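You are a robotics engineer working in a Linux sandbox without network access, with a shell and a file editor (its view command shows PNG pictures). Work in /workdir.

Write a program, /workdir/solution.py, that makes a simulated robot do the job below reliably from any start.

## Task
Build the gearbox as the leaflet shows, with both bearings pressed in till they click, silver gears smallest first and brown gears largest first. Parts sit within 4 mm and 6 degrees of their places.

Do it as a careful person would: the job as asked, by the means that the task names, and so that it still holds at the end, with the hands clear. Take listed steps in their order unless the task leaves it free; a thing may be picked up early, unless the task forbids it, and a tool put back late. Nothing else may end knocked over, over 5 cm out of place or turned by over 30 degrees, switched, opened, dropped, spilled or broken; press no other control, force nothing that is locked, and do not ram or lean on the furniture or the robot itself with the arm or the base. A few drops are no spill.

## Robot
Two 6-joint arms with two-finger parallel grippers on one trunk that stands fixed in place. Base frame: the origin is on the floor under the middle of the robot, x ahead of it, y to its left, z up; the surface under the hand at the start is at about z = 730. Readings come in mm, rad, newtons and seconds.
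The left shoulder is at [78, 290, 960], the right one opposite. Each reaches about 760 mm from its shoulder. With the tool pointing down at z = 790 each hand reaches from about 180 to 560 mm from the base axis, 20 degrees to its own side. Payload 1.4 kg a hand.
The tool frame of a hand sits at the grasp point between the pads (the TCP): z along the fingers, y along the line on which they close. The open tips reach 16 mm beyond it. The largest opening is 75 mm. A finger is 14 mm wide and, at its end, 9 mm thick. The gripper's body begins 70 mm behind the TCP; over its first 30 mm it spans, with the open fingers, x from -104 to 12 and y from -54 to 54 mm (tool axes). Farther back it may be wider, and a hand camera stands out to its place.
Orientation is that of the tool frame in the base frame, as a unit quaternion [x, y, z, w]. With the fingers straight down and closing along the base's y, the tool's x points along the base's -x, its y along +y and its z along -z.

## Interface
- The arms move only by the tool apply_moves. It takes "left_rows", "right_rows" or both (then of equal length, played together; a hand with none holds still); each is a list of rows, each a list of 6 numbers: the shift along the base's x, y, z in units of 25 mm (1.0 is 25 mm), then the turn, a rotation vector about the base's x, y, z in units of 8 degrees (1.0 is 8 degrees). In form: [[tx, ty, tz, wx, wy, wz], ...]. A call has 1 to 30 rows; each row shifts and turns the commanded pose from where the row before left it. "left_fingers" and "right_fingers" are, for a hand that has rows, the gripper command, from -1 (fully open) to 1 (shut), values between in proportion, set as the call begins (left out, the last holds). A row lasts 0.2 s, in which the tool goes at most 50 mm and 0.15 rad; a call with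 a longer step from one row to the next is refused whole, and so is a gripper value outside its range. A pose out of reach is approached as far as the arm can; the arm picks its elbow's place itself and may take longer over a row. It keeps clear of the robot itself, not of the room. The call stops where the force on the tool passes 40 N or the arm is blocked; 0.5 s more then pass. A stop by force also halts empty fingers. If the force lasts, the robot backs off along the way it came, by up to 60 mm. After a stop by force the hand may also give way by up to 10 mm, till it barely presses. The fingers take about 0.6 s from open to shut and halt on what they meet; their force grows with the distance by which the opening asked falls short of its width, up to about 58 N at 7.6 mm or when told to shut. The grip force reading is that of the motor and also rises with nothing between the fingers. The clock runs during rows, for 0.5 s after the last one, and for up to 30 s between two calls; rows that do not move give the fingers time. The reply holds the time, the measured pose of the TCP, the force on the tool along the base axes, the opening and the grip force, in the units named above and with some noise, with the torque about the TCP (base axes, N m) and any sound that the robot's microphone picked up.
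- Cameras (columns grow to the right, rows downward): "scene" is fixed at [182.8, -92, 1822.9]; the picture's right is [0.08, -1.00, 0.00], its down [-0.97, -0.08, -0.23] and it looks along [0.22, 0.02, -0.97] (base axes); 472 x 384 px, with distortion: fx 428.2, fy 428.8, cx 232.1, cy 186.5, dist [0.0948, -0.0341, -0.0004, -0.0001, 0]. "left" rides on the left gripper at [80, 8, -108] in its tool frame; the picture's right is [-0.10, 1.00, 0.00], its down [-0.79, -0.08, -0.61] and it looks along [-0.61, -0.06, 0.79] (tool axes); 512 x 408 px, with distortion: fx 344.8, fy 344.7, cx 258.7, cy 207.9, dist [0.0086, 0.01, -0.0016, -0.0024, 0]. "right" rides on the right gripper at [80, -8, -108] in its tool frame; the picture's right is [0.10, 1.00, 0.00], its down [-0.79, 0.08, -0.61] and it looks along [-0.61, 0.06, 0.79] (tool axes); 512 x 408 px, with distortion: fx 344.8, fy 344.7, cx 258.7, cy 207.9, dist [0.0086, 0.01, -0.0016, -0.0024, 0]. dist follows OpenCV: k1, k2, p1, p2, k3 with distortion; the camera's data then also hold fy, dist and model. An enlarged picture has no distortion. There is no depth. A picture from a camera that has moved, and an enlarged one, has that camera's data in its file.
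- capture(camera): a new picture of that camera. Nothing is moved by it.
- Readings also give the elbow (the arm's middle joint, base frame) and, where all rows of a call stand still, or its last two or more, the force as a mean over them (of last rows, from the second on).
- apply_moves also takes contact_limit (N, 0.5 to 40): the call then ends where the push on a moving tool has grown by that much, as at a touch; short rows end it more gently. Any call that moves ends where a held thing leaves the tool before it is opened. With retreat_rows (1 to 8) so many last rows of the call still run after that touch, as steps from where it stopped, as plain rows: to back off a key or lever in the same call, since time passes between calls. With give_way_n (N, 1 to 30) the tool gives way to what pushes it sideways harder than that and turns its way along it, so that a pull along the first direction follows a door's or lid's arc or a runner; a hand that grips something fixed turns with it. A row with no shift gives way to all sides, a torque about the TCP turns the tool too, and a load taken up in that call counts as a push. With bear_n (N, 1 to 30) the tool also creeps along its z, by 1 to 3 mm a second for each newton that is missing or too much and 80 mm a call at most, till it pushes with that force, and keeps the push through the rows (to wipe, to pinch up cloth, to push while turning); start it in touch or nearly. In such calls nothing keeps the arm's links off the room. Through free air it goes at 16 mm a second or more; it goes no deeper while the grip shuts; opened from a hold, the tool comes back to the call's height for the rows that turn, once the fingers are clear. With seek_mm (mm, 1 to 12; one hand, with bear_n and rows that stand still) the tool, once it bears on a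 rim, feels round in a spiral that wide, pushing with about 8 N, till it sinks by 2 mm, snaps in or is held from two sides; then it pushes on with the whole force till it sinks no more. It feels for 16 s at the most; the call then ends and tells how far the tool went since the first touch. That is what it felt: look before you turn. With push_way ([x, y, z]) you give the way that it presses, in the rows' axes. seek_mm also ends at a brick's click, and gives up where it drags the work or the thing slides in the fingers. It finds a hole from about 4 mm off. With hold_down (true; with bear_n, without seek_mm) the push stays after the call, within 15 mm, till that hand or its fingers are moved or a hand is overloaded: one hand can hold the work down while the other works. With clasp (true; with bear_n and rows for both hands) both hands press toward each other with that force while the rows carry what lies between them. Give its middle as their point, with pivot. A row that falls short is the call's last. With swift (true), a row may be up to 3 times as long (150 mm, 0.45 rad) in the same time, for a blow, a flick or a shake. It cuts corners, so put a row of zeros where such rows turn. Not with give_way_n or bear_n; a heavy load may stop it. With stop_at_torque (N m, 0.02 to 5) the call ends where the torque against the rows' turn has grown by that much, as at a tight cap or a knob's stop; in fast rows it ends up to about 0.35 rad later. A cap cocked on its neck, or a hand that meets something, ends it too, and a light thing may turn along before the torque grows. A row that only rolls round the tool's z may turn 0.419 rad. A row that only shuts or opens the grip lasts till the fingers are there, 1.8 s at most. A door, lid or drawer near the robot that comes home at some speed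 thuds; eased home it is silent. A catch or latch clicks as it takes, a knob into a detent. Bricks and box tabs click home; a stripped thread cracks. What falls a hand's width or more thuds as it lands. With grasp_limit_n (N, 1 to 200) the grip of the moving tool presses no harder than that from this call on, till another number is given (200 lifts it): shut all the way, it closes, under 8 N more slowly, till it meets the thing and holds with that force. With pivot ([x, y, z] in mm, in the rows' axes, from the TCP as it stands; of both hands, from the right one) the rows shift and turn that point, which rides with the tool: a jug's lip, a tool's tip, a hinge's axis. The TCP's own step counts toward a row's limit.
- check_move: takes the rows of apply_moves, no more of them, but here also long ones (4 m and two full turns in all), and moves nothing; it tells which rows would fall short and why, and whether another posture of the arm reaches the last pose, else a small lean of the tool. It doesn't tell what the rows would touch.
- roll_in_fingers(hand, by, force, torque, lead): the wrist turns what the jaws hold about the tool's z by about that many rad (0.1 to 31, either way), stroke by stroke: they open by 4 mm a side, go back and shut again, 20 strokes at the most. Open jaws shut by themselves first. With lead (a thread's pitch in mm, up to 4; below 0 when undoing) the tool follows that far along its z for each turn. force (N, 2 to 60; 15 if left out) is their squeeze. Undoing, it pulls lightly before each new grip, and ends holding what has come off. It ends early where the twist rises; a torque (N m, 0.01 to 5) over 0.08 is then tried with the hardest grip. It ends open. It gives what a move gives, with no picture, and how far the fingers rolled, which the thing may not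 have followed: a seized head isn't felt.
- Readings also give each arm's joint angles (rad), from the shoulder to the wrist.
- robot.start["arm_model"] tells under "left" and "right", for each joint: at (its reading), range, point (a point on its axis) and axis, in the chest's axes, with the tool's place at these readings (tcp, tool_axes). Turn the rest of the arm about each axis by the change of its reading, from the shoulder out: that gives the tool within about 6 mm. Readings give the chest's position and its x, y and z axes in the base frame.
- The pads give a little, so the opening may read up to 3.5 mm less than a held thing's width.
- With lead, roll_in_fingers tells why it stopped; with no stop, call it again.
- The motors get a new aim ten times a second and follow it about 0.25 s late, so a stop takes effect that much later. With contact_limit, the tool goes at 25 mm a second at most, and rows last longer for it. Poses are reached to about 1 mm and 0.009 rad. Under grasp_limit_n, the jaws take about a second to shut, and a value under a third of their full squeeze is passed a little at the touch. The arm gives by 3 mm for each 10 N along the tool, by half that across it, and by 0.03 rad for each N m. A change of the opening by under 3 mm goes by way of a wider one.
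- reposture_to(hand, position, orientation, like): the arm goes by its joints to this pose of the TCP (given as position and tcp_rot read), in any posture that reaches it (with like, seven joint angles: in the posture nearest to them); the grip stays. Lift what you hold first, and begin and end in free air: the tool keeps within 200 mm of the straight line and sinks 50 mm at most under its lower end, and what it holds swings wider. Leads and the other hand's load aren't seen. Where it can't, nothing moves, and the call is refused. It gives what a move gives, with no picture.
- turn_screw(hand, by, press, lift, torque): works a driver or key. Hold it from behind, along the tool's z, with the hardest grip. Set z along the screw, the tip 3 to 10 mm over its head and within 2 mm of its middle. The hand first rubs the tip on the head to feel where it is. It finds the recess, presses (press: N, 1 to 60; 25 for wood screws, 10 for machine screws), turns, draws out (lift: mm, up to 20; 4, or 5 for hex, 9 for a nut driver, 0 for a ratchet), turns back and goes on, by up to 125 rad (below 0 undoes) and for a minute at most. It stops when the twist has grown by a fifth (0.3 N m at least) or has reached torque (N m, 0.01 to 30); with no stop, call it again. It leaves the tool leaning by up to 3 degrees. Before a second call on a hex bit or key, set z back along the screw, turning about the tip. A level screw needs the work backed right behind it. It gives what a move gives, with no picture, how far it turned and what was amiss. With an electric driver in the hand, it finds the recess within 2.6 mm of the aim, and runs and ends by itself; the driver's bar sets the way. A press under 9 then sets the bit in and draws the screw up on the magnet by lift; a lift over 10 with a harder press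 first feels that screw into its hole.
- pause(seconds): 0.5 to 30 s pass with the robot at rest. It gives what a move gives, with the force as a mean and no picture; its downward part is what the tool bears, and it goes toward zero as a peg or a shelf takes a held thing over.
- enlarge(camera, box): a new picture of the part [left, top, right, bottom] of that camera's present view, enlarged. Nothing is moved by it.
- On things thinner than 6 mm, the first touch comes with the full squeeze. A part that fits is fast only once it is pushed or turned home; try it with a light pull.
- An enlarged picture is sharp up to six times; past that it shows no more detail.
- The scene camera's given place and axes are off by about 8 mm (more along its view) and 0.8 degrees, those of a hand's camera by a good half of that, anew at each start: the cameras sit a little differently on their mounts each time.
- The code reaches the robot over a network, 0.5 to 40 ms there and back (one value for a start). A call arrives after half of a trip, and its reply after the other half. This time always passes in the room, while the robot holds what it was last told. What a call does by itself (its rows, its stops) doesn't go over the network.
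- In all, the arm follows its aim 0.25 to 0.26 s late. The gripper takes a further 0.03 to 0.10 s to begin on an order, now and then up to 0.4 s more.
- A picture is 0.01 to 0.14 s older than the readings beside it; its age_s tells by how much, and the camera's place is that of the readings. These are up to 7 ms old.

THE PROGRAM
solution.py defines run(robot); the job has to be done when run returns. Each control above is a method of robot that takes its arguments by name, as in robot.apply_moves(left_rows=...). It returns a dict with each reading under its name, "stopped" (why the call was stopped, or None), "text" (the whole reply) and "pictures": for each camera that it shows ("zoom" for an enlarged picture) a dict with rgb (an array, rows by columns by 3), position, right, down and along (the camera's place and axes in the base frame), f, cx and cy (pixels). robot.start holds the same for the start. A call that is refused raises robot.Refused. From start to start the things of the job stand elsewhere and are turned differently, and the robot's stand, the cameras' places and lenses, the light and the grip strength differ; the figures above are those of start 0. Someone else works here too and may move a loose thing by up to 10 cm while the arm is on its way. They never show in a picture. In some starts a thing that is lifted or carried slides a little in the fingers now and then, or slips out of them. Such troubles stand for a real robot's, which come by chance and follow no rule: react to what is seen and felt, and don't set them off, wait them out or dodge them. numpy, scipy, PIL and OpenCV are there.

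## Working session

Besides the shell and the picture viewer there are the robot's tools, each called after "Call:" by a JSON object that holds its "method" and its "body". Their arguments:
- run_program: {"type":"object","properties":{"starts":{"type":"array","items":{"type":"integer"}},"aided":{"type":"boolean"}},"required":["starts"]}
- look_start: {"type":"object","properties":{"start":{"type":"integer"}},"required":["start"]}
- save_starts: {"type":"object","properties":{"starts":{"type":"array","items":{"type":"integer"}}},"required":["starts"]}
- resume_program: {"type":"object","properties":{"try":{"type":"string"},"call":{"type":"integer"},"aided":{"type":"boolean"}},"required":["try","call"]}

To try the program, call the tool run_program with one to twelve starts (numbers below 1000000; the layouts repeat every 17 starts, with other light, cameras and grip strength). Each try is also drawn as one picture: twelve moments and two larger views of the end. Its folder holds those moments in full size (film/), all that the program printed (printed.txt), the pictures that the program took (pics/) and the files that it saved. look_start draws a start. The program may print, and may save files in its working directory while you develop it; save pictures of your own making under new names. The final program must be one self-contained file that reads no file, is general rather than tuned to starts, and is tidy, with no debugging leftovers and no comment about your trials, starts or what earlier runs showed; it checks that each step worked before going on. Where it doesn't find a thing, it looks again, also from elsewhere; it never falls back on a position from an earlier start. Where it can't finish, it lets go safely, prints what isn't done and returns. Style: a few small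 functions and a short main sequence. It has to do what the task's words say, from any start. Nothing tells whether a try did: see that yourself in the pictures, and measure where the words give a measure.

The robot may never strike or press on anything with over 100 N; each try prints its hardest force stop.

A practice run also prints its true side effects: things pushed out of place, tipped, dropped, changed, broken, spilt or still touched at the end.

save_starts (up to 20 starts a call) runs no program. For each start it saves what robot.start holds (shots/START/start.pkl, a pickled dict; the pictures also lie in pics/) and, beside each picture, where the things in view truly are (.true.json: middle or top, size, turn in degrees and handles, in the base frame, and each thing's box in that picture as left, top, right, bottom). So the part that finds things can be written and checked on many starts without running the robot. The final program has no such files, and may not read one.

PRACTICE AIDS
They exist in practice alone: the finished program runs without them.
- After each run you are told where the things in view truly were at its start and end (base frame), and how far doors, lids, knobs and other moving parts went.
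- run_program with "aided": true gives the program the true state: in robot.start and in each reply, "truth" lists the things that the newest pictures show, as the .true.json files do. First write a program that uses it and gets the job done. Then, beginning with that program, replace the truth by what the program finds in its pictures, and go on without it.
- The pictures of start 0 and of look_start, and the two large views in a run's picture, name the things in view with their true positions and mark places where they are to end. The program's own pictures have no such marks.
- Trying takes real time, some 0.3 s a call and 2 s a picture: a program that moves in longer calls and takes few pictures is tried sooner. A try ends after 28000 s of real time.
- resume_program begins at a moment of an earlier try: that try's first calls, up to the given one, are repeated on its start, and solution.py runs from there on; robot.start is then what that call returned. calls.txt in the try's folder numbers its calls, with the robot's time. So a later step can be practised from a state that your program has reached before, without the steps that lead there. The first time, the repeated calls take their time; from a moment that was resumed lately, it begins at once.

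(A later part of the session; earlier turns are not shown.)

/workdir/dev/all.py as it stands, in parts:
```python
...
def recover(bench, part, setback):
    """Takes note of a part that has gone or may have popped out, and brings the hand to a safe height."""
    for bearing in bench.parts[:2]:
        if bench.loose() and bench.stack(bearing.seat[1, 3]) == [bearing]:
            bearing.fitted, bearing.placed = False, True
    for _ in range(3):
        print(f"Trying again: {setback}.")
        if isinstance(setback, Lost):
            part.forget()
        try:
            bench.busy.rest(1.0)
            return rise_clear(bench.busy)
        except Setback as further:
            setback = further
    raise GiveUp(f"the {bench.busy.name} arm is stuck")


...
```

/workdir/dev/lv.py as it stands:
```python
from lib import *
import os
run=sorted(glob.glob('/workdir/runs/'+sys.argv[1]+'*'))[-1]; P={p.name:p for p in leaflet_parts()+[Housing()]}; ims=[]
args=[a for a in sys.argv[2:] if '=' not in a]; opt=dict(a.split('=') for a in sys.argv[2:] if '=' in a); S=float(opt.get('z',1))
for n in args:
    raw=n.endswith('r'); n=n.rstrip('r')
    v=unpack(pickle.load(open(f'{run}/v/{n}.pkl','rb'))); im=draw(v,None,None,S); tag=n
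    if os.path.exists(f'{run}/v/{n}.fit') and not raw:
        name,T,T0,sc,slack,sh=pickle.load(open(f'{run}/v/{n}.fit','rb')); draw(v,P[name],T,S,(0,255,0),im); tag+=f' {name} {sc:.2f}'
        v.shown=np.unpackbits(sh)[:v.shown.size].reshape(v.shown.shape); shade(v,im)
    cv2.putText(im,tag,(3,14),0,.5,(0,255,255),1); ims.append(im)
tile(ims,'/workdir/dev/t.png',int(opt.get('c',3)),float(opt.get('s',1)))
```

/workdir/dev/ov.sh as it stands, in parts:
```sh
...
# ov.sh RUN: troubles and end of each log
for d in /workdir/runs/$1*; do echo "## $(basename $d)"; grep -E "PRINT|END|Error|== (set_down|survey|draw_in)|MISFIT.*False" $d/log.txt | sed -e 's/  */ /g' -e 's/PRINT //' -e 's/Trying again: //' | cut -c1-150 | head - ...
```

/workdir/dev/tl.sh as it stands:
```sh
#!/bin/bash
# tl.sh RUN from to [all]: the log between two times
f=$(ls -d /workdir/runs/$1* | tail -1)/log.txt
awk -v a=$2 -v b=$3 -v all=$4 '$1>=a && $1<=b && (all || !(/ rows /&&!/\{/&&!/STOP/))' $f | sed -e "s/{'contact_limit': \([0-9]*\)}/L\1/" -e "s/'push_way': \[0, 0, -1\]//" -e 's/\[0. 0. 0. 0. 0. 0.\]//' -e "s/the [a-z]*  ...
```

Call:
{"method": "run_program", "body": {"starts": [170,171,172,173,174,175,176,177,178,179,180,181]}}

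```text
start 170: the program ran to its end; ended at 1318 s after 732 calls; force stops 0; side effects: none; picture: runs/045_start170/film.png
truly, at the start (base frame, mm): silver gear shaft middle [324.0, 161.0, 777.0], turned -79.0 degrees; small silver gear middle [270.0, -85.0, 736.0], turned -106.0 degrees; medium silver gear middle [509.0, -319.0, 736.0], turned 180.0 degrees; large silver gear middle [555.0, -241.0, 740.0], turned -61.0 degrees; brown gear shaft middle [272.0, 164.0, 769.0], turned -168.0 degrees; large brown gear middle [554.0, 60.0, 740.0], turned -5.0 degrees; medium brown gear middle [606.0, 319.0, 736.0], turned -103.0 degrees; small brown gear middle [337.0, -251.0, 736.0], turned -164.0 degrees; shaft bridge middle [420.0, -231.0, 736.0], turned -89.0 degrees; small red-sealed bearing middle [633.0, 133.0, 734.0], turned -151.0 degrees; large red-sealed bearing middle [538.0, 134.0, 740.0], turned 179.0 degrees; shaft block middle [376.0, 202.0, 742.0], turned -91.0 degrees; long gear tray middle [545.0, -5.0, 735.0], turned -90.0 degrees; yellow bump stop middle [340.0, 480.0, 741.0], turned -90.0 degrees; black spring cap middle [440.0, 460.0, 739.0], turned -90.0 degrees
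truly, at the end (base frame, mm): silver gear shaft middle [375.0, 16.0, 782.0], turned 180.0 degrees; small silver gear middle [375.0, 16.0, 773.0], turned -124.0 degrees; medium silver gear middle [375.0, 17.0, 786.0], turned 140.0 degrees; large silver gear middle [375.0, 16.0, 799.0], turned -48.0 degrees; brown gear shaft middle [375.0, -27.0, 782.0], turned 152.0 degrees; large brown gear middle [375.0, -27.0, 773.0], turned -98.0 degrees; medium brown gear middle [375.0, -27.0, 786.0], turned 101.0 degrees; small brown gear middle [375.0, -27.0, 799.0], turned 150.0 degrees; shaft bridge middle [375.0, -5.0, 813.0], turned -90.0 degrees; small red-sealed bearing middle [375.0, 17.0, 760.0], turned 148.0 degrees; large red-sealed bearing middle [375.0, -27.0, 758.0], turned 125.0 degrees; cork clutch disc middle [368.0, -435.0, 744.0], turned -90.0 degrees; cork clutch disc middle [368.0, -579.0, 744.0], turned -76.0 degrees; black spring cap middle [440.0, 460.0, 739.0], turned -90.0 degrees; ribbed drain board middle [440.0, -507.0, 736.0], turned -90.0 degrees; shaft block middle [376.0, 202.0, 742.0], turned -91.0 degrees
fitted 11 loose False

start 171: the program ran to its end; ended at 3008 s after 1453 calls; force stops 1, the hardest at 42 N; side effects: none; picture: runs/045_start171/film.png
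truly, at the start (base frame, mm): small silver gear middle [599.0, -205.0, 740.0], turned 18.0 degrees; medium silver gear middle [402.0, -403.0, 736.0], turned 132.0 degrees; large silver gear middle [263.0, -129.0, 736.0], turned 61.0 degrees; brown gear shaft middle [298.0, 59.0, 777.0], turned -49.0 degrees; large brown gear middle [445.0, -287.0, 736.0], turned 39.0 degrees; medium brown gear middle [568.0, -116.0, 740.0], turned -7.0 degrees; small brown gear middle [599.0, -332.0, 740.0], turned 170.0 degrees; shaft bridge middle [301.0, -339.0, 736.0], turned 121.0 degrees; small red-sealed bearing middle [470.0, 112.0, 734.0], turned 84.0 degrees; large red-sealed bearing middle [260.0, -23.0, 736.0], turned 167.0 degrees; shaft block middle [375.0, 103.0, 742.0], turned -90.0 degrees; long gear tray middle [560.0, -120.0, 735.0], turned -89.0 degrees; cork clutch disc middle [368.0, -535.0, 744.0], turned -90.0 degrees; yellow bump stop middle [340.0, 380.0, 741.0], turned -90.0 degrees; black spring cap middle [440.0, 360.0, 739.0], turned -90.0 degrees; cork clutch disc middle [512.0, -535.0, 744.0], turned -62.0 degrees
truly, at the end (base frame, mm): silver gear shaft middle [375.0, -84.0, 782.0], turned 62.0 degrees; small silver gear middle [375.0, -83.0, 773.0], turned 10.0 degrees; medium silver gear middle [376.0, -84.0, 786.0], turned 170.0 degrees; large silver gear middle [375.0, -84.0, 799.0], turned 116.0 degrees; brown gear shaft middle [375.0, -127.0, 782.0], turned 100.0 degrees; large brown gear middle [374.0, -127.0, 773.0], turned -29.0 degrees; medium brown gear middle [375.0, -126.0, 786.0], turned -74.0 degrees; small brown gear middle [375.0, -126.0, 799.0], turned -95.0 degrees; shaft bridge middle [375.0, -105.0, 813.0], turned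 -90.0 degrees; small red-sealed bearing middle [375.0, -83.0, 760.0], turned -58.0 degrees; large red-sealed bearing middle [375.0, -127.0, 758.0], turned -180.0 degrees; yellow bump stop middle [340.0, 380.0, 741.0], turned -90.0 degrees; cork clutch disc middle [368.0, -535.0, 744.0], turned -90.0 degrees; spring collar middle [340.0, 610.0, 739.0], turned -90.0 degrees; black spring cap middle [440.0, 360.0, 739.0], turned -90.0 degrees; cork clutch disc middle [368.0, -679.0, 744.0], turned -76.0 degrees
fitted 11 loose False

start 172: the program ran to its end; ended at 1376 s after 696 calls; force stops 0; side effects: none; picture: runs/045_start172/film.png
truly, at the start (base frame, mm): silver gear shaft middle [422.0, 342.0, 769.0], turned 70.0 degrees; small silver gear middle [527.0, 212.0, 740.0], turned 144.0 degrees; medium silver gear middle [381.0, -83.0, 736.0], turned 148.0 degrees; large silver gear middle [227.0, 121.0, 736.0], turned 13.0 degrees; brown gear shaft middle [319.0, 325.0, 777.0], turned -7.0 degrees; large brown gear middle [500.0, 86.0, 740.0], turned 68.0 degrees; medium brown gear middle [484.0, 307.0, 740.0], turned -9.0 degrees; small brown gear middle [574.0, -20.0, 736.0], turned 52.0 degrees; shaft bridge middle [248.0, -149.0, 736.0], turned -90.0 degrees; small red-sealed bearing middle [490.0, 427.0, 734.0], turned -154.0 degrees; large red-sealed bearing middle [411.0, 141.0, 741.0], turned -100.0 degrees; shaft block middle [304.0, 337.0, 742.0], turned -98.0 degrees; long gear tray middle [495.0, 95.0, 735.0], turned -90.0 degrees; black spring cap middle [390.0, 560.0, 739.0], turned -90.0 degrees; yellow bump stop middle [290.0, 580.0, 741.0], turned -90.0 degrees; cork clutch disc middle [318.0, -335.0, 744.0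], turned -90.0 degrees
truly, at the end (base frame, mm): silver gear shaft middle [325.0, 116.0, 782.0], turned -46.0 degrees; small silver gear middle [325.0, 116.0, 773.0], turned 44.0 degrees; medium silver gear middle [325.0, 116.0, 786.0], turned 25.0 degrees; large silver gear middle [325.0, 116.0, 799.0], turned 144.0 degrees; brown gear shaft middle [325.0, 74.0, 782.0], turned -100.0 degrees; large brown gear middle [325.0, 74.0, 773.0], turned -25.0 degrees; medium brown gear middle [326.0, 74.0, 786.0], turned -108.0 degrees; small brown gear middle [325.0, 74.0, 799.0], turned 130.0 degrees; shaft bridge middle [325.0, 95.0, 813.0], turned -90.0 degrees; small red-sealed bearing middle [325.0, 117.0, 760.0], turned 111.0 degrees; large red-sealed bearing middle [325.0, 73.0, 758.0], turned -59.0 degrees; cork clutch disc middle [318.0, -479.0, 744.0], turned -76.0 degrees; shaft block middle [304.0, 337.0, 742.0], turned -98.0 degrees; cork clutch disc middle [318.0, -335.0, 744.0], turned -90.0 degrees; yellow bump stop middle [290.0, 580.0, 741.0], turned -90.0 degrees; ribbed drain board middle [390.0, -407.0, 736.0], turned -90.0 degrees
fitted 11 loose False

start 173: the program ran to its end; ended at 1000 s after 573 calls; force stops 0; side effects: none; picture: runs/045_start173/film.png
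truly, at the start (base frame, mm): silver gear shaft middle [300.0, 343.0, 769.0], turned -42.0 degrees; small silver gear middle [590.0, 248.0, 736.0], turned -136.0 degrees; medium silver gear middle [458.0, -138.0, 736.0], turned -174.0 degrees; large silver gear middle [580.0, -151.0, 740.0], turned 71.0 degrees; brown gear shaft middle [402.0, 313.0, 769.0], turned 111.0 degrees; large brown gear middle [568.0, 8.0, 740.0], turned -53.0 degrees; medium brown gear middle [503.0, 304.0, 736.0], turned -11.0 degrees; small brown gear middle [442.0, -219.0, 736.0], turned 170.0 degrees; shaft bridge middle [316.0, -253.0, 736.0], turned -128.0 degrees; small red-sealed bearing middle [255.0, -70.0, 734.0], turned -9.0 degrees; large red-sealed bearing middle [291.0, 56.0, 741.0], turned -80.0 degrees; yellow bump stop middle [340.0, 480.0, 741.0], turned -90.0 degrees; black spring cap middle [440.0, 460.0, 739.0], turned -90.0 degrees; spring collar middle [340.0, 710.0, 739.0], turned -90.0 degrees; shaft block middle [375.0, 203.0, 742.0], turned -90.0 degrees; long gear tray middle [568.0, -37.0, 735.0], turned -91.0 degrees
truly, at the end (base frame, mm): silver gear shaft middle [375.0, 16.0, 782.0], turned 129.0 degrees; medium silver gear middle [375.0, 16.0, 786.0], turned -75.0 degrees; large silver gear middle [375.0, 17.0, 799.0], turned 116.0 degrees; brown gear shaft middle [375.0, -26.0, 782.0], turned 18.0 degrees; large brown gear middle [375.0, -26.0, 773.0], turned -150.0 degrees; medium brown gear middle [375.0, -26.0, 786.0], turned -120.0 degrees; small brown gear middle [375.0, -27.0, 799.0], turned 131.0 degrees; shaft bridge middle [375.0, -5.0, 813.0], turned -90.0 degrees; yellow bump stop middle [340.0, 480.0, 741.0], turned -90.0 degrees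; cork clutch disc middle [368.0, -435.0, 744.0], turned -90.0 degrees; cork clutch disc middle [368.0, -579.0, 744.0], turned -76.0 degrees; black spring cap middle [440.0, 460.0, 739.0], turned -90.0 degrees; ribbed drain board middle [440.0, -507.0, 736.0], turned -90.0 degrees; spring collar middle [340.0, 710.0, 739.0], turned -90.0 degrees; cork clutch disc middle [512.0, -435.0, 744.0], turned -62.0 degrees; shaft block middle [375.0, 203.0, 742.0], turned -90.0 degrees
fitted 11 loose False

start 174: the program ran to its end; ended at 1148 s after 648 calls; force stops 0; side effects: none; picture: runs/045_start174/film.png
truly, at the start (base frame, mm): silver gear shaft middle [579.0, 237.0, 769.0], turned -80.0 degrees; small silver gear middle [580.0, 32.0, 736.0], turned 117.0 degrees; medium silver gear middle [475.0, -135.0, 740.0], turned -71.0 degrees; large silver gear middle [414.0, 11.0, 740.0], turned 16.0 degrees; brown gear shaft middle [338.0, 275.0, 777.0], turned -16.0 degrees; large brown gear middle [495.0, 90.0, 740.0], turned -52.0 degrees; medium brown gear middle [220.0, 88.0, 736.0], turned 77.0 degrees; small brown gear middle [490.0, -46.0, 740.0], turned -26.0 degrees; shaft bridge middle [327.0, -198.0, 736.0], turned -73.0 degrees; small red-sealed bearing middle [440.0, 254.0, 744.0], turned 87.0 degrees; large red-sealed bearing middle [503.0, 365.0, 736.0], turned 50.0 degrees; cork clutch disc middle [318.0, -385.0, 744.0], turned -90.0 degrees; shaft block middle [329.0, 238.0, 742.0], turned -90.0 degrees; cork clutch disc middle [318.0, -529.0, 744.0], turned -76.0 degrees; ribbed drain board middle [390.0, -457.0, 736.0], turned -90.0 degrees; cork clutch disc middle [462.0, -385.0, 744.0], turned -62.0 degrees
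truly, at the end (base frame, mm): silver gear shaft middle [325.0, 66.0, 782.0], turned 177.0 degrees; medium silver gear middle [325.0, 67.0, 786.0], turned 30.0 degrees; large silver gear middle [325.0, 66.0, 799.0], turned -92.0 degrees; brown gear shaft middle [325.0, 24.0, 782.0], turned -70.0 degrees; large brown gear middle [325.0, 23.0, 773.0], turned -99.0 degrees; medium brown gear middle [325.0, 24.0, 786.0], turned 24.0 degrees; small brown gear middle [325.0, 24.0, 799.0], turned -4.0 degrees; shaft bridge middle [325.0, 45.0, 813.0], turned 90.0 degrees; small red-sealed bearing middle [325.0, 67.0, 760.0], turned 37.0 degrees; yellow bump stop middle [290.0, 530.0, 741.0], turned -90.0 degrees; cork clutch disc middle [318.0, -385.0, 744.0], turned -90.0 degrees; cork clutch disc middle [318.0, -529.0, 744.0], turned -76.0 degrees; black spring cap middle [390.0, 510.0, 739.0], turned -90.0 degrees; ribbed drain board middle [390.0, -457.0, 736.0], turned -90.0 degrees; cork clutch disc middle [462.0, -385.0, 744.0], turned -62.0 degrees; shaft block middle [329.0, 238.0, 742.0], turned -90.0 degrees
fitted 11 loose False

start 175: the program ran to its end; ended at 1206 s after 665 calls; force stops 0; side effects: none; picture: runs/045_start175/film.png
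truly, at the start (base frame, mm): silver gear shaft middle [450.0, 55.0, 746.0], turned 74.0 degrees; small silver gear middle [250.0, 279.0, 736.0], turned 58.0 degrees; medium silver gear middle [301.0, -304.0, 736.0], turned 152.0 degrees; large silver gear middle [510.0, -290.0, 740.0], turned 103.0 degrees; brown gear shaft middle [311.0, -167.0, 777.0], turned -44.0 degrees; large brown gear middle [495.0, 92.0, 740.0], turned 114.0 degrees; medium brown gear middle [465.0, 172.0, 740.0], turned 60.0 degrees; small brown gear middle [487.0, -47.0, 740.0], turned 12.0 degrees; shaft bridge middle [231.0, -162.0, 736.0], turned 93.0 degrees; small red-sealed bearing middle [225.0, 203.0, 734.0], turned 145.0 degrees; large red-sealed bearing middle [226.0, 32.0, 736.0], turned -75.0 degrees; yellow bump stop middle [290.0, 430.0, 741.0], turned -90.0 degrees; black spring cap middle [390.0, 410.0, 739.0], turned -90.0 degrees; long gear tray middle [498.0, -71.0, 735.0], turned -89.0 degrees; spring collar middle [290.0, 660.0, 739.0], turned -90.0 degrees; red shock spring middle [460.0, 650.0, 787.0], turned -90.0 degrees
truly, at the end (base frame, mm): silver gear shaft middle [325.0, -33.0, 782.0], turned -102.0 degrees; small silver gear middle [325.0, -34.0, 773.0], turned 115.0 degrees; medium silver gear middle [325.0, -33.0, 786.0], turned -170.0 degrees; large silver gear middle [325.0, -34.0, 799.0], turned 173.0 degrees; brown gear shaft middle [325.0, -77.0, 782.0], turned -47.0 degrees; large brown gear middle [325.0, -77.0, 773.0], turned 39.0 degrees; medium brown gear middle [325.0, -76.0, 786.0], turned -61.0 degrees; small brown gear middle [325.0, -77.0, 799.0], turned -14.0 degrees; shaft bridge middle [325.0, -55.0, 813.0], turned 90.0 degrees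; small red-sealed bearing middle [325.0, -33.0, 760.0], turned 136.0 degrees; yellow bump stop middle [290.0, 430.0, 741.0], turned -90.0 degrees; cork clutch disc middle [318.0, -485.0, 744.0], turned -90.0 degrees; black spring cap middle [390.0, 410.0, 739.0], turned -90.0 degrees; cork clutch disc middle [318.0, -629.0, 744.0], turned -76.0 degrees; ribbed drain board middle [390.0, -557.0, 736.0], turned -90.0 degrees; spring collar middle [290.0, 660.0, 739.0], turned -90.0 degrees
fitted 11 loose False

start 176: the program ran to its end; ended at 1280 s after 690 calls; force stops 0; side effects: none; picture: runs/045_start176/film.png
truly, at the start (base frame, mm): silver gear shaft middle [609.0, 207.0, 773.0], turned -156.0 degrees; small silver gear middle [573.0, -141.0, 740.0], turned 139.0 degrees; medium silver gear middle [467.0, -42.0, 739.0], turned -34.0 degrees; large silver gear middle [548.0, 68.0, 740.0], turned 91.0 degrees; brown gear shaft middle [288.0, -148.0, 769.0], turned 175.0 degrees; large brown gear middle [371.0, -196.0, 736.0], turned -114.0 degrees; medium brown gear middle [398.0, 342.0, 736.0], turned -178.0 degrees; small brown gear middle [528.0, -298.0, 736.0], turned -99.0 degrees; shaft bridge middle [445.0, -245.0, 736.0], turned -97.0 degrees; small red-sealed bearing middle [478.0, 333.0, 734.0], turned -119.0 degrees; large red-sealed bearing middle [454.0, 24.0, 743.0], turned 70.0 degrees; cork clutch disc middle [368.0, -435.0, 744.0], turned -90.0 degrees; cork clutch disc middle [368.0, -579.0, 744.0], turned -76.0 degrees; ribbed drain board middle [440.0, -507.0, 736.0], turned -90.0 degrees; shaft block middle [375.0, 203.0, 742.0], turned -90.0 degrees; cork clutch disc middle [512.0, -435.0, 744.0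], turned -62.0 degrees
truly, at the end (base frame, mm): silver gear shaft middle [375.0, 17.0, 782.0], turned 102.0 degrees; medium silver gear middle [375.0, 17.0, 786.0], turned 30.0 degrees; large silver gear middle [375.0, 17.0, 799.0], turned 20.0 degrees; brown gear shaft middle [375.0, -26.0, 782.0], turned 145.0 degrees; large brown gear middle [375.0, -26.0, 773.0], turned -57.0 degrees; medium brown gear middle [375.0, -26.0, 786.0], turned 84.0 degrees; small brown gear middle [375.0, -27.0, 799.0], turned -80.0 degrees; shaft bridge middle [375.0, -5.0, 813.0], turned -90.0 degrees; small red-sealed bearing middle [375.0, 17.0, 760.0], turned 110.0 degrees; large red-sealed bearing middle [375.0, -27.0, 758.0], turned 151.0 degrees; cork clutch disc middle [368.0, -435.0, 744.0], turned -90.0 degrees; cork clutch disc middle [368.0, -579.0, 744.0], turned -76.0 degrees; black spring cap middle [440.0, 460.0, 739.0], turned -90.0 degrees; ribbed drain board middle [440.0, -507.0, 736.0], turned -90.0 degrees; shaft block middle [375.0, 203.0, 742.0], turned -90.0 degrees; cork clutch disc middle [512.0, -435.0, 744.0], turned -62.0 degrees
fitted 11 loose False

start 177: the program ran to its end; ended at 1122 s after 613 calls; force stops 0; side effects: none; picture: runs/045_start177/film.png
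truly, at the start (base frame, mm): silver gear shaft middle [599.0, 296.0, 769.0], turned -142.0 degrees; small silver gear middle [559.0, 34.0, 740.0], turned -139.0 degrees; medium silver gear middle [374.0, -203.0, 736.0], turned 43.0 degrees; large silver gear middle [611.0, 108.0, 740.0], turned 50.0 degrees; brown gear shaft middle [615.0, 242.0, 769.0], turned -27.0 degrees; large brown gear middle [321.0, 36.0, 736.0], turned -9.0 degrees; medium brown gear middle [490.0, 273.0, 736.0], turned 142.0 degrees; small brown gear middle [383.0, -356.0, 736.0], turned -162.0 degrees; shaft bridge middle [497.0, -273.0, 736.0], turned -92.0 degrees; small red-sealed bearing middle [347.0, -117.0, 741.0], turned -105.0 degrees; large red-sealed bearing middle [330.0, 178.0, 741.0], turned 74.0 degrees; shaft block middle [425.0, 153.0, 742.0], turned -90.0 degrees; yellow bump stop middle [390.0, 430.0, 741.0], turned -90.0 degrees; black spring cap middle [490.0, 410.0, 739.0], turned -90.0 degrees; long gear tray middle [606.0, -108.0, 735.0], turned -87.0 degrees
truly, at the end (base frame, mm): silver gear shaft middle [425.0, -34.0, 782.0], turned 156.0 degrees; small silver gear middle [425.0, -34.0, 773.0], turned 160.0 degrees; medium silver gear middle [425.0, -33.0, 786.0], turned -130.0 degrees; large silver gear middle [425.0, -34.0, 799.0], turned -41.0 degrees; brown gear shaft middle [425.0, -76.0, 782.0], turned -111.0 degrees; large brown gear middle [425.0, -77.0, 773.0], turned 69.0 degrees; medium brown gear middle [425.0, -77.0, 786.0], turned 106.0 degrees; small brown gear middle [425.0, -77.0, 799.0], turned -77.0 degrees; shaft bridge middle [425.0, -55.0, 813.0], turned -90.0 degrees; large red-sealed bearing middle [425.0, -76.0, 758.0],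 turned -171.0 degrees; yellow bump stop middle [390.0, 430.0, 741.0], turned -90.0 degrees; cork clutch disc middle [418.0, -485.0, 744.0], turned -90.0 degrees; cork clutch disc middle [418.0, -629.0, 744.0], turned -76.0 degrees; spring collar middle [390.0, 660.0, 739.0], turned -90.0 degrees; black spring cap middle [490.0, 410.0, 739.0], turned -90.0 degrees; ribbed drain board middle [490.0, -557.0, 736.0], turned -90.0 degrees
fitted 11 loose False

start 178: the program ran to its end; ended at 1296 s after 698 calls; force stops 0; side effects: none; picture: runs/045_start178/film.png
truly, at the start (base frame, mm): silver gear shaft middle [461.0, 260.0, 769.0], turned -103.0 degrees; small silver gear middle [508.0, 276.0, 736.0], turned 102.0 degrees; medium silver gear middle [724.0, -264.0, 736.0], turned -143.0 degrees; large silver gear middle [461.0, -186.0, 740.0], turned -59.0 degrees; brown gear shaft middle [474.0, 328.0, 769.0], turned -106.0 degrees; large brown gear middle [597.0, -65.0, 740.0], turned 151.0 degrees; medium brown gear middle [591.0, -148.0, 740.0], turned 124.0 degrees; small brown gear middle [575.0, 79.0, 740.0], turned -6.0 degrees; shaft bridge middle [401.0, -289.0, 736.0], turned -12.0 degrees; small red-sealed bearing middle [427.0, 199.0, 742.0], turned -19.0 degrees; large red-sealed bearing middle [351.0, -188.0, 740.0], turned 45.0 degrees; yellow bump stop middle [390.0, 430.0, 741.0], turned -90.0 degrees; black spring cap middle [490.0, 410.0, 739.0], turned -90.0 degrees; spring collar middle [390.0, 660.0, 739.0], turned -90.0 degrees; long gear tray middle [595.0, -55.0, 735.0], turned -90.0 degrees; red shock spring middle [560.0, 650.0, 787.0], turned -90.0 degrees
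truly, at the end (base frame, mm): silver gear shaft middle [425.0, -33.0, 782.0], turned 172.0 degrees; medium silver gear middle [425.0, -33.0, 786.0], turned 15.0 degrees; large silver gear middle [425.0, -33.0, 799.0], turned 128.0 degrees; brown gear shaft middle [425.0, -77.0, 782.0], turned 165.0 degrees; large brown gear middle [425.0, -76.0, 773.0], turned 166.0 degrees; medium brown gear middle [425.0, -77.0, 786.0], turned 58.0 degrees; small brown gear middle [425.0, -76.0, 799.0], turned -24.0 degrees; shaft bridge middle [425.0, -55.0, 813.0], turned 90.0 degrees; small red-sealed bearing middle [425.0, -33.0, 760.0], turned -107.0 degrees; yellow bump stop middle [390.0, 430.0, 741.0], turned -90.0 degrees; cork clutch disc middle [418.0, -485.0, 744.0], turned -90.0 degrees; cork clutch disc middle [418.0, -629.0, 744.0], turned -76.0 degrees; black spring cap middle [490.0, 410.0, 739.0], turned -90.0 degrees; ribbed drain board middle [490.0, -557.0, 736.0], turned -90.0 degrees; spring collar middle [390.0, 660.0, 739.0], turned -90.0 degrees; shaft block middle [421.0, 152.0, 742.0], turned -90.0 degrees
fitted 11 loose False

start 179: the program ran to its end; ended at 989 s after 561 calls; force stops 0; side effects: none; picture: runs/045_start179/film.png
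truly, at the start (base frame, mm): silver gear shaft middle [285.0, 224.0, 769.0], turned 66.0 degrees; small silver gear middle [455.0, 287.0, 736.0], turned -8.0 degrees; medium silver gear middle [540.0, -367.0, 736.0], turned 157.0 degrees; large silver gear middle [404.0, -186.0, 740.0], turned -54.0 degrees; brown gear shaft middle [261.0, 135.0, 769.0], turned 131.0 degrees; large brown gear middle [600.0, 74.0, 740.0], turned 179.0 degrees; medium brown gear middle [560.0, 161.0, 740.0], turned 166.0 degrees; small brown gear middle [555.0, 13.0, 740.0], turned -178.0 degrees; shaft bridge middle [365.0, -285.0, 736.0], turned -17.0 degrees; small red-sealed bearing middle [352.0, 318.0, 734.0], turned 22.0 degrees; large red-sealed bearing middle [456.0, -4.0, 742.0], turned -115.0 degrees; shaft block middle [375.0, 153.0, 742.0], turned -90.0 degrees; long gear tray middle [571.0, -38.0, 735.0], turned -91.0 degrees; yellow bump stop middle [340.0, 430.0, 741.0], turned -90.0 degrees; black spring cap middle [440.0, 410.0, 739.0], turned -90.0 degrees; cork clutch disc middle [368.0, -485.0, 744.0], turned -90.0 degrees
truly, at the end (base frame, mm): silver gear shaft middle [375.0, -33.0, 782.0], turned -7.0 degrees; small silver gear middle [375.0, -33.0, 773.0], turned 102.0 degrees; medium silver gear middle [375.0, -34.0, 786.0], turned -175.0 degrees; large silver gear middle [375.0, -34.0, 799.0], turned 101.0 degrees; brown gear shaft middle [375.0, -77.0, 782.0], turned 130.0 degrees; large brown gear middle [375.0, -76.0, 773.0], turned 71.0 degrees; medium brown gear middle [375.0, -77.0, 786.0], turned 146.0 degrees; small brown gear middle [375.0, -77.0, 799.0], turned 119.0 degrees; shaft bridge middle [375.0, -55.0, 813.0], turned 90.0 degrees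; small red-sealed bearing middle [375.0, -33.0, 760.0], turned -35.0 degrees; large red-sealed bearing middle [375.0, -76.0, 758.0], turned -34.0 degrees; yellow bump stop middle [340.0, 430.0, 741.0], turned -90.0 degrees; cork clutch disc middle [368.0, -485.0, 744.0], turned -90.0 degrees; black spring cap middle [440.0, 410.0, 739.0], turned -90.0 degrees; cork clutch disc middle [368.0, -629.0, 744.0], turned -76.0 degrees; ribbed drain board middle [440.0, -557.0, 736.0], turned -90.0 degrees
fitted 11 loose False

start 180: the program ran to its end; ended at 1056 s after 583 calls; force stops 0; side effects: none; picture: runs/045_start180/film.png
truly, at the start (base frame, mm): silver gear shaft middle [588.0, -52.0, 769.0], turned -160.0 degrees; small silver gear middle [361.0, 247.0, 736.0], turned 50.0 degrees; medium silver gear middle [375.0, -395.0, 736.0], turned -141.0 degrees; large silver gear middle [496.0, -194.0, 740.0], turned -9.0 degrees; brown gear shaft middle [441.0, -100.0, 746.0], turned -134.0 degrees; large brown gear middle [525.0, 26.0, 740.0], turned 151.0 degrees; medium brown gear middle [502.0, -111.0, 740.0], turned 153.0 degrees; small brown gear middle [416.0, -41.0, 740.0], turned 19.0 degrees; shaft bridge middle [263.0, -281.0, 736.0], turned -55.0 degrees; small red-sealed bearing middle [601.0, 202.0, 734.0], turned -93.0 degrees; large red-sealed bearing middle [277.0, 120.0, 744.0], turned 142.0 degrees; yellow bump stop middle [290.0, 380.0, 741.0], turned -90.0 degrees; black spring cap middle [390.0, 360.0, 739.0], turned -90.0 degrees; red shock spring middle [460.0, 600.0, 787.0], turned -90.0 degrees; spring collar middle [290.0, 610.0, 739.0], turned -90.0 degrees; cork clutch disc middle [318.0, -535.0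, 744.0], turned -90.0 degrees
truly, at the end (base frame, mm): silver gear shaft middle [325.0, -84.0, 782.0], turned -93.0 degrees; small silver gear middle [325.0, -84.0, 773.0], turned 148.0 degrees; medium silver gear middle [325.0, -84.0, 786.0], turned 20.0 degrees; large silver gear middle [325.0, -83.0, 799.0], turned 27.0 degrees; brown gear shaft middle [325.0, -127.0, 782.0], turned -79.0 degrees; large brown gear middle [325.0, -127.0, 773.0], turned 60.0 degrees; medium brown gear middle [325.0, -127.0, 786.0], turned -160.0 degrees; small brown gear middle [325.0, -127.0, 799.0], turned 122.0 degrees; shaft bridge middle [325.0, -105.0, 813.0], turned 90.0 degrees; yellow bump stop middle [290.0, 380.0, 741.0], turned -90.0 degrees; cork clutch disc middle [318.0, -535.0, 744.0], turned -90.0 degrees; spring collar middle [290.0, 610.0, 739.0], turned -90.0 degrees; black spring cap middle [390.0, 360.0, 739.0], turned -90.0 degrees; red shock spring middle [460.0, 600.0, 787.0], turned -90.0 degrees; ribbed drain board middle [390.0, -607.0, 736.0], turned -90.0 degrees; cork clutch disc middle [318.0, -679.0, 744.0], turned -76.0 degrees
fitted 11 loose False

start 181: the program ran to its end; ended at 1640 s after 879 calls; force stops 0; side effects: none; picture: runs/045_start181/film.png
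truly, at the start (base frame, mm): silver gear shaft middle [471.0, 53.0, 777.0], turned -177.0 degrees; small silver gear middle [377.0, -103.0, 736.0], turned -129.0 degrees; medium silver gear middle [446.0, -264.0, 736.0], turned 12.0 degrees; large silver gear middle [625.0, 104.0, 740.0], turned 18.0 degrees; brown gear shaft middle [397.0, 229.0, 742.0], turned 13.0 degrees; large brown gear middle [666.0, -8.0, 740.0], turned 22.0 degrees; medium brown gear middle [490.0, 278.0, 736.0], turned -83.0 degrees; small brown gear middle [757.0, -366.0, 736.0], turned 42.0 degrees; shaft bridge middle [451.0, -364.0, 736.0], turned 29.0 degrees; small red-sealed bearing middle [548.0, -31.0, 742.0], turned -102.0 degrees; large red-sealed bearing middle [629.0, 209.0, 736.0], turned 34.0 degrees; yellow bump stop middle [440.0, 380.0, 741.0], turned -90.0 degrees; spring collar middle [440.0, 610.0, 739.0], turned -90.0 degrees; shaft block middle [444.0, 102.0, 742.0], turned -94.0 degrees; black spring cap middle [540.0, 360.0, 739.0], turned -90.0 degrees; long gear tray middle [645.0, -105.0, 735.0], turned -90.0 degrees
truly, at the end (base frame, mm): silver gear shaft middle [475.0, -83.0, 782.0], turned 167.0 degrees; medium silver gear middle [475.0, -83.0, 786.0], turned 130.0 degrees; large silver gear middle [475.0, -83.0, 799.0], turned -26.0 degrees; brown gear shaft middle [475.0, -127.0, 782.0], turned -128.0 degrees; large brown gear middle [475.0, -127.0, 773.0], turned -10.0 degrees; medium brown gear middle [475.0, -127.0, 786.0], turned 141.0 degrees; small brown gear middle [475.0, -127.0, 799.0], turned 21.0 degrees; shaft bridge middle [475.0, -105.0, 813.0], turned 90.0 degrees; yellow bump stop middle [440.0, 380.0, 741.0], turned -90.0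 degrees; cork clutch disc middle [468.0, -535.0, 744.0], turned -90.0 degrees; spring collar middle [440.0, 610.0, 739.0], turned -90.0 degrees; black spring cap middle [540.0, 360.0, 739.0], turned -90.0 degrees
fitted 11 loose False
```

```bash
cd /workdir/dev; for s in 170 171 172 173 174 175 176 177 178 179 180 181; do echo "## $s"; grep -E "PRINT|END|STOP.*40|MISFIT.*False" ../runs/045_start$s/log.txt | sed -e 's/  */ /g' -e 's/PRINT //' -e 's/Trying again: //' | cut -c1-130 | head -32; done
```

```text
## 170
 312.9 the small bearing did not go in.
 888.6 the medium brown gear is not where it should be.
1138.2 the large silver gear is not where it should be.
1240.0 the bridge is not where it should be.
1309.8 The gearbox is built.
1318.3 END real 3256 cpu 263 calls 732 fitted 11 clicks 2 housing [366.5 -3.1 730. ]
## 171
 477.7 the brown shaft is not where it should be.
 517.8 the fingers did not get down round the brown shaft.
 563.6 the fingers did not get down round the brown shaft.
 611.4 the fingers did not get down round the brown shaft.
 666.5 the fingers did not get down round the brown shaft.
 678.9 the brown shaft can't be taken as it seems to lie.
 762.8 the fingers did not get down round the brown shaft.
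 809.3 the fingers did not get down round the brown shaft.
 864.4 the fingers did not get down round the brown shaft.
 921.5 the fingers did not get down round the brown shaft.
 935.8 the brown shaft can't be taken as it seems to lie.
1073.6 the fingers did not get down round the brown shaft.
1130.9 the fingers did not get down round the brown shaft.
1189.9 the fingers did not get down round the brown shaft.
1237.1 the fingers did not get down round the brown shaft.
1260.9 the brown shaft can't be taken as it seems to lie.
1421.4 the fingers did not get down round the brown shaft.
1468.6 the fingers did not get down round the brown shaft.
1529.6 the fingers did not get down round the brown shaft.
1595.5 the fingers did not get down round the brown shaft.
1625.2 the brown shaft can't be taken as it seems to lie.
1813.2 the fingers did not get down round the brown shaft.
1859.7 the hand did not get over the brown shaft.
1916.1 the fingers did not get down round the brown shaft.
1975.2 the fingers did not get down round the brown shaft.
1996.7 the brown shaft can't be taken as it seems to lie.
2377.2 MISFIT brown shaft False [ 1.3 -2.5 8.6] 4.6
2670.5 the medium silver gear is not where it should be.
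2842.2 the large silver gear is not where it should be.
2999.6 The gearbox is built.
3008.2 END real 5332 cpu 840 calls 1453 fitted 11 clicks 2 housing [ 355.5 -113.6 730. ]
## 172
 216.2 the large silver gear is not where it should be.
 293.9 the large silver gear is not where it should be.
1025.0 the medium silver gear is not where it should be.
1176.7 the small brown gear is not where it should be.
1368.1 The gearbox is built.
1375.8 END real 3230 cpu 320 calls 696 fitted 11 clicks 2 housing [316.8 97.6 730. ]
## 173
 992.0 The gearbox is built.
1000.4 END real 2610 cpu 208 calls 573 fitted 11 clicks 2 housing [386.1 -42.7 730. ]
## 174
 224.2 the fingers did not get down round the medium brown gear.
1139.5 The gearbox is built.
1148.2 END real 2953 cpu 249 calls 648 fitted 11 clicks 2 housing [344.9 10.5 730. ]
## 175
 443.6 the fingers did not get down round the silver shaft.
1198.3 The gearbox is built.
1206.3 END real 2999 cpu 259 calls 665 fitted 11 clicks 2 housing [335.3 -72.4 730. ]
## 176
 213.1 the small bearing is not where it should be.
 251.6 the fingers did not get down round the small bearing.
 397.8 the small bearing did not go in.
1272.1 The gearbox is built.
1280.0 END real 3096 cpu 267 calls 690 fitted 11 clicks 2 housing [372.6 -11.3 730. ]
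## 177
 182.2 the small bearing is not where it should be.
1114.4 The gearbox is built.
1122.2 END real 2790 cpu 230 calls 613 fitted 11 clicks 2 housing [424. -54.3 730. ]
## 178
 487.0 the brown shaft is not where it should be.
 980.2 the medium silver gear is not where it should be.
1286.9 The gearbox is built.
1295.5 END real 3021 cpu 281 calls 698 fitted 11 clicks 2 housing [417.3 -33.5 730. ]
## 179
 980.5 The gearbox is built.
 989.0 END real 2558 cpu 205 calls 561 fitted 11 clicks 2 housing [376.9 -71.5 730. ]
## 180
1048.1 The gearbox is built.
1055.6 END real 2652 cpu 233 calls 583 fitted 11 clicks 2 housing [ 322.9 -126.9 730. ]
## 181
 687.6 the brown shaft did not go in.
1631.6 The gearbox is built.
1640.2 END real 3632 cpu 324 calls 879 fitted 11 clicks 2 housing [ 476.7 -125.5 730. ]
```

```bash
cd /workdir/dev; ./tl.sh 045_start171 410 670 | grep -v "see#.*housing" | cut -c1-170 | head -120
```

```text
 410.6 see#82 silver shaft 0.66 c1.0 [553.6 234.1 763.7] d [-2.3 -0.5 -2.6] tilt 2.0
 410.6 plan silver shaft cost 5.6 left slant 20 off 0 pitch 18 head 1 skew 0 play 14 at [553.6 234.1 763.7]
 421.2 l rows 3 fingers 0.18 -> [541.8 230.7 863.2] F [-1.3 0.6 -0.6] w 30.5 s0.22 
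 424.4 l rows 9 [8.5 3. -25.4 0.6 -0.3 0.7] L14 -> [546.1 234. 834.7] F [-4.7 0.2 0.7] w 30.5 s0.16 
 424.4 see#84 silver shaft 0.63 c1.0 [554. 233.6 764.2] d [0.4 -0.5 0.5] tilt 1.4
 426.6 l rows 6 [5.5 0.2 -13. -0.5 -1.4 -0. ] L14 -> [553.3 236.2 823.1] F [-1. -0.2 1.5] w 30.5 s0.09 
 426.6 see#85 silver shaft 0.66 c1.0 [554.1 233.2 765.4] d [0. -0.4 1.2] tilt 1.4
 428.6 l rows 6 [-2. -2.5 -0.4 -0.2 0.3 -0.5] L14 -> [549.4 233.5 821.5] F [1.5 -0.4 1.4] w 30.5 s0.06 
 428.6 see#86 silver shaft 0.66 c1.0 [554. 233.6 764.8] d [-0.1 0.3 -0.5] tilt 1.2
 428.6 steer off 1.29
 431.2 l rows 9 [0.9 -0.7 -37. -0. 0. -0. ] L14 -> [551.4 232.3 784.6] F [-1.9 1.5 -0.3] w 30.5 s0.00 
 431.2 see#87 silver shaft 0.66 c1.0 [554.9 233.8 765. ] d [0.9 0.2 0.1] tilt 0.9
 433.2 l rows 5 fingers 1 -> [553. 230.9 786. ] F [-4.3 0.7 -0.3] w 15.2 s0.00 
 438.6 == deliver left silver shaft calls 229
 438.6 see#88 silver shaft 0.62 c1.0 [531.9 233.8 876.9] d [-0.1 -0.2 0. ] tilt 1.7
 438.6 hold silver shaft [2. -0.1 12.5] slant 19.4 side 0.3 w 15.2
 438.6 == place left silver shaft calls 230
 438.6 HUMP 0.56 0.56 0.41 dip 20
 449.4 err [-3.8 14.1 99.1] tilt 1.0
 455.9 l rows 19 [2.9 -14.7 -71.1 0.6 -0.8 1.3] L14 -> [357.7 -90.6 831.3] F [0.2 0.1 -0.4] w 15.2 s0.00 
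 455.9 see#90 silver shaft 0.56 c1.0 [355.7 -94.2 811.2] d [-0.1 -0. -0.2] tilt 0.1
 455.9 hold silver shaft [1.9 -0.2 12.8] slant 19.5 side 0.5 w 15.2
 455.9 err [3.5 1.4 29.2] tilt 0.3
 458.7 l rows 5 [-3.3 -1.2 -5.2 -0.2 0.2 0.5] L14 -> [356.6 -90.4 825.9] F [-2.6 2.7 -1.2] w 15.2 s0.00 
 458.7 err [0.6 -0.9 22.8] tilt 0.1
 461.0 l rows 7 [-0.5 0.8 1.3 0.1 0.1 -0.1] L14 -> [354.1 -87.2 826.3] F [1.9 -2.1 -1.2] w 15.2 s0.00 
 461.0 err [-1.2 1.4 22.6] tilt 0.4
 463.2 l rows 7 [0.7 -1.2 1.4 -0.2 -0.4 -0.1] L14 -> [356.1 -88.7 828.5] F [1.7 -0.9 0.7] w 15.2 s0.00 
 463.2 err [-0.3 0.2 25.2] tilt 0.3
 463.2 steer off 0.33
 465.4 l rows 7 [0. 0. -31.2 0. 0. -0. ] L13 -> [357.2 -88.7 801.3] F [0.2 0.3 7. ] w 15.2 s0.00 
 465.4 err [0. -0.3 -0.5] tilt 0.1
 468.0 l rows 3 fingers 0.34 -> [358.7 -90.6 800. ] F [0.3 -0.4 0.9] w 24.1 s0.00 
 471.4 == make_fast silver shaft calls 250
 471.4 == inspect silver shaft calls 250
 471.4 see#97 silver shaft 0.64 c1.0 [355.7 -92.6 781.7] d [0.1 -0.3 0.2] tilt 0.2
 471.4 MISFIT silver shaft True [0.1 -0.6 -0.3] 0.2
 471.4 == pick brown shaft calls 252
 471.4 plan brown shaft cost 1.6 left slant 20 off 0 pitch 21 head -102 skew 0 play 14 at [279.9 52.5 773.6]
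 477.7 see#99 brown shaft 0.08 c0.0 [288. 45.2 748.7] d [8.1 -7.2 -24.9] tilt 13.9
 477.7 PRINT Trying again: the brown shaft is not where it should be.
 477.7 == survey
 481.9 find#100 brown shaft 0.68 [318. 24. 737.] t94 | 0.58 [304. 30. 760.] t52 | 0.45 [283. 46. 795.] t24
 481.9 see#101 brown shaft 0.64 c1.0 [317.7 23.7 737.7] d [-0.1 0.2 0.7] tilt 94.6
 481.9 map brown shaft [318 24 738] 0.64; large brown gear [421 -295 736] 0.94; small silver gear [579 -214 740] 0.81; medium brown gear [548 -125 740] 0.83; medium silve
 481.9 == pick brown shaft calls 261
 481.9 plan brown shaft cost 36.0 left slant 65 off 2 pitch 33 head -9 skew 0 play 7 at [317.7 23.7 737.7]
 490.2 see#103 brown shaft 0.72 c1.0 [316.1 22.8 744.1] d [-1.6 -0.9 6.4] tilt 94.9
 490.2 plan brown shaft cost 31.1 left slant 65 off 2 pitch 33 head -10 skew 0 play 14 at [316.1 22.8 744.1]
 502.6 l rows 3 fingers 0.08 -> [297.6 65.3 868.3] F [2.9 -0.3 -1.2] w 34.1 s0.54 
 507.9 l rows 23 [32.5 -39.8 -74.1 -0. 0.9 1. ] L14 -> [327.9 25.7 797.8] F [-1.1 0.9 0.9] w 34.1 s0.46 
 507.9 see#105 brown shaft 0.73 c1.0 [315.3 21.6 740.2] d [-0.8 -1.1 -3.8] tilt 95.3
 510.3 l rows 8 [0.6 -0.3 -23.2 -0.5 0.3 -0.5] L14 -> [328.5 27.1 774.3] F [-1.6 0.8 0.8] w 34.1 s0.28 
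 510.3 see#106 brown shaft 0.68 c1.0 [315.2 23.6 740.3] d [-0.2 1.9 0.1] tilt 96.2
 510.3 steer off 0.90
 512.2 l rows 6 [0.3 -0.9 -22.8 -0. 0. -0. ] L14 -> [330. 26.5 772.7] F [2.7 0.1 4.7] w 34.0 s0.34 STOP force
 512.2 see#107 brown shaft 0.67 c1.0 [315.3 23.5 741.2] d [0.1 -0.1 0.9] tilt 96.4
 514.1 l rows 4 [0.4 -0.6 -17.1 -0. -0. -0. ] L14 -> [329.9 26.6 772.6] F [4.6 -1.7 6. ] w 34.0 s0.33 STOP force
 514.1 see#108 brown shaft 0.67 c1.0 [315.1 23.4 741.1] d [-0.1 -0. -0.1] tilt 96.3
 515.9 l rows 4 [0.4 -0.6 -17. -0. -0. -0. ] L14 -> [330.1 26.5 772.9] F [2. 0.3 3.2] w 34.0 s0.36 STOP force
 515.9 see#109 brown shaft 0.67 c1.0 [315.3 23.3 741.3] d [0.2 -0.1 0.2] tilt 96.3
 517.8 l rows 4 [0.3 -0.6 -17.2 0. 0. -0. ] L14 -> [328.9 27.1 773.8] F [4. -1.6 5. ] w 34.0 s0.37 STOP force
 517.8 see#110 brown shaft 0.67 c1.0 [315.2 22.9 740.9] d [-0.1 -0.5 -0.4] tilt 96.5
 517.8 PRINT Trying again: the fingers did not get down round the brown shaft.
 525.5 == pick brown shaft calls 285
 525.5 plan brown shaft cost 47.4 left slant 110 off 0 pitch 18 head 1 skew 0 play 14 at [315.2 22.9 740.9]
 535.2 see#112 brown shaft 0.72 c1.0 [316. 23. 743.9] d [0.9 0.1 3. ] tilt 94.7
 535.2 plan brown shaft cost 41.2 left slant 65 off 2 pitch 34 head -11 skew 0 play 14 at [316. 23. 743.9]
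 548.5 l rows 3 fingers 0.08 -> [313.4 54.4 867.6] F [-3.9 1.7 0.8] w 34.2 s0.71 
 553.2 l rows 21 [16.6 -28.3 -73.9 -0.2 1.5 1.3] L14 -> [328. 27. 796.5] F [-1.2 0.6 1.7] w 34.2 s0.28 
 553.2 see#114 brown shaft 0.71 c1.0 [314.9 23.1 740.8] d [-1.1 0.1 -3.1] tilt 95.2
 555.8 l rows 8 [1.2 -0.8 -21.8 -0.4 0.3 -0.4] L14 -> [329.2 25.7 775.3] F [-3.1 1.5 0.8] w 34.2 s0.21 
 555.8 see#115 brown shaft 0.68 c1.0 [315.6 22.8 740. ] d [0.7 -0.3 -0.8] tilt 95.9
 555.8 steer off 0.48
 557.7 l rows 6 [0.5 0.2 -23. 0. -0. 0. ] L14 -> [328.4 26.7 776.2] F [3.5 -0.5 3.7] w 34.2 s0.22 STOP force
 557.7 see#116 brown shaft 0.68 c1.0 [315.5 23.7 741.6] d [-0.1 0.9 1.6] tilt 96.3
 559.7 l rows 5 [0.1 0.5 -19.2 -0. 0. -0. ] L14 -> [329. 26.9 775.2] F [5.4 -0.4 4.7] w 34.2 s0.24 STOP force
 559.7 see#117 brown shaft 0.67 c1.0 [314.2 23.6 740.2] d [-1.3 -0.1 -1.4] tilt 96.5
 561.7 l rows 5 [-0. 0.7 -19.4 -0. -0. 0. ] L14 -> [328.2 25.8 774.4] F [1.9 0.1 2.8] w 34.2 s0.20 STOP force
 561.7 see#118 brown shaft 0.68 c1.0 [314.4 23.1 739.8] d [0.2 -0.5 -0.4] tilt 96.3
 563.6 l rows 5 [0. 0.4 -19.7 0. -0. 0. ] L14 -> [328.5 25.9 774.6] F [4.5 -2.8 4.2] w 34.0 s0.22 STOP force
 563.6 see#119 brown shaft 0.67 c1.0 [315.1 23.5 740.7] d [0.7 0.3 0.9] tilt 96.3
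 563.6 PRINT Trying again: the fingers did not get down round the brown shaft.
 570.6 == pick brown shaft calls 309
 570.6 plan brown shaft cost 47.9 left slant 110 off 0 pitch 17 head 1 skew 0 play 14 at [315.1 23.5 740.7]
 579.4 see#121 brown shaft 0.71 c1.0 [315.9 22.9 744.1] d [0.8 -0.5 3.4] tilt 94.9
 579.4 plan brown shaft cost 47.3 right slant 110 off 0 pitch 18 head 0 skew 0 play 14 at [315.9 22.9 744.1]
 600.4 r rows 3 fingers 0.08 -> [298.8 35.1 859.9] F [-1.3 -3.3 0. ] w 34.0 s0.00 
 605.4 r rows 18 [22.2 -10.7 -66.3 -0.7 -0.1 -0.1] L14 -> [323.4 23.7 791.5] F [-0.1 -0.1 1.8] w 34.0 s0.00 
 605.4 see#123 brown shaft 0.65 c1.0 [318.4 22.3 744. ] d [2.4 -0.6 -0.1] tilt 94.4
 608.2 r rows 6 [1. -1.1 -14.3 -0.1 -0.5 0.9] L14 -> [325.1 21.5 777. ] F [0.2 0.3 0.8] w 34.0 s0.00 
 608.2 see#124 brown shaft 0.67 c1.0 [317.9 23.9 744.4] d [-0.4 1.6 0.4] tilt 94.3
 608.2 steer off 1.59
 610.1 r rows 5 [-0.7 1.4 -22.3 -0. 0. 0. ] L14 -> [323.6 20.7 761.3] F [-1.6 -1.6 10.3] w 33.6 s0.00 
 610.1 see#125 brown shaft 0.67 c0.9 [316.1 23.1 743. ] d [-1.8 -0.8 -1.4] tilt 94.3
 611.4 r rows 2 [-1. 1. -5.2 -0. -0. -0. ] L14 -> [322.8 22.5 759.6] F [-2. -2.3 18.1] w 33.5 s0.00 
 611.4 see#126 brown shaft 0.66 c1.0 [316.4 23.6 742.8] d [0.3 0.5 -0.2] tilt 93.9
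 611.4 PRINT Trying again: the fingers did not get down round the brown shaft.
 619.0 == pick brown shaft calls 330
 619.0 plan brown shaft cost 48.9 left slant 65 off 2 pitch 33 head -10 skew 0 play 14 at [316.4 23.6 742.8]
 635.2 see#128 brown shaft 0.72 c1.0 [316. 23. 744.3] d [-0.4 -0.7 1.4] tilt 95.0
 635.2 plan brown shaft cost 53.1 left slant 65 off 2 pitch 31 head -7 skew 0 play 14 at [316. 23. 744.3]
 648.5 l rows 3 fingers 0.08 -> [298.1 65.9 863.2] F [-3.9 1.6 0.2] w 34.1 s0.78 
 654.3 l rows 22 [31.9 -41.5 -68.5 0.2 0.3 1. ] L14 -> [326.3 25.7 793.8] F [0.7 0.1 1.4] w 34.1 s0.80 
 654.3 see#130 brown shaft 0.71 c1.0 [314.7 21.8 741.4] d [-1.3 -1.2 -2.9] tilt 95.1
 658.7 l rows 7 [2.8 -1.5 -17.5 -0.1 -0.2 -0.1] L14 -> [330.8 25.4 777.5] F [-1.6 0.5 0.2] w 34.1 s0.77 
 658.7 see#131 brown shaft 0.65 c1.0 [316. 23.8 742.2] d [1.3 2. 0.8] tilt 96.6
 658.7 steer off 1.62
 663.0 l rows 6 [-1.4 0. -24.5 0. -0. 0. ] L14 -> [330. 24.3 768.2] F [-4.1 2.6 1.3] w 34.1 s0.65 STOP force
 663.0 see#132 brown shaft 0.65 c1.0 [314.6 24.1 741.8] d [-1.4 0.3 -0.4] tilt 96.8
 666.5 l rows 3 [-0.9 0.8 -11.9 -0. 0. 0. ] L14 -> [329.2 25.6 765. ] F [5.6 -1.9 16.4] w 33.8 s0.53 
 666.5 see#133 brown shaft 0.68 c1.0 [314.3 23.3 738.3] d [-0.3 -0.8 -3.6] tilt 96.8
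 666.5 PRINT Trying again: the fingers did not get down round the brown shaft.
```

```bash
cd /workdir/dev; python3 lv.py 045_start171 98r 99r 100r 103 104r 107 126 133 c=4 s=0.8; grep -n "see#.*brown shaft\|== survey" ../runs/045_start171/log.txt | head -8 | cut -c1-150; grep " map " ../runs/045_start171/log.txt | head -1
```

```text
28:  63.7 == survey
31:  68.0   see#19 brown shaft 0.77 c1.0 [280.2  49.1 780.9] d [-0.3 -0.7  1.5] tilt 0.5
261: 477.7   see#99 brown shaft 0.08 c0.0 [288.   45.2 748.7] d [  8.1  -7.2 -24.9] tilt 13.9
263: 477.7 == survey
266: 481.9   see#101 brown shaft 0.64 c1.0 [317.7  23.7 737.7] d [-0.1  0.2  0.7] tilt 94.6
272: 490.2   see#103 brown shaft 0.72 c1.0 [316.1  22.8 744.1] d [-1.6 -0.9  6.4] tilt 94.9
277: 507.9   see#105 brown shaft 0.73 c1.0 [315.3  21.6 740.2] d [-0.8 -1.1 -3.8] tilt 95.3
279: 510.3   see#106 brown shaft 0.68 c1.0 [315.2  23.6 740.3] d [-0.2  1.9  0.1] tilt 96.2
 161.4  map small bearing [448 104 728] 0.93; large bearing [243 -32 738] 0.99; silver shaft [556 235 766] 0.69; brown shaft [280  49 781] 0.77; large brown gear [ 421 -295  736] 0.94; small silver gear [ 579 -214  740] 0.81; medium brown gear [ 548 -125  740] 0.83; medium silver gear [ 378 -410  734] 0.92; small brown gear [ 579 -340  739] 0.77; large silver gear [ 242 -141  736] 0.92; bridge [ 277 -347  733] 0.93
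```

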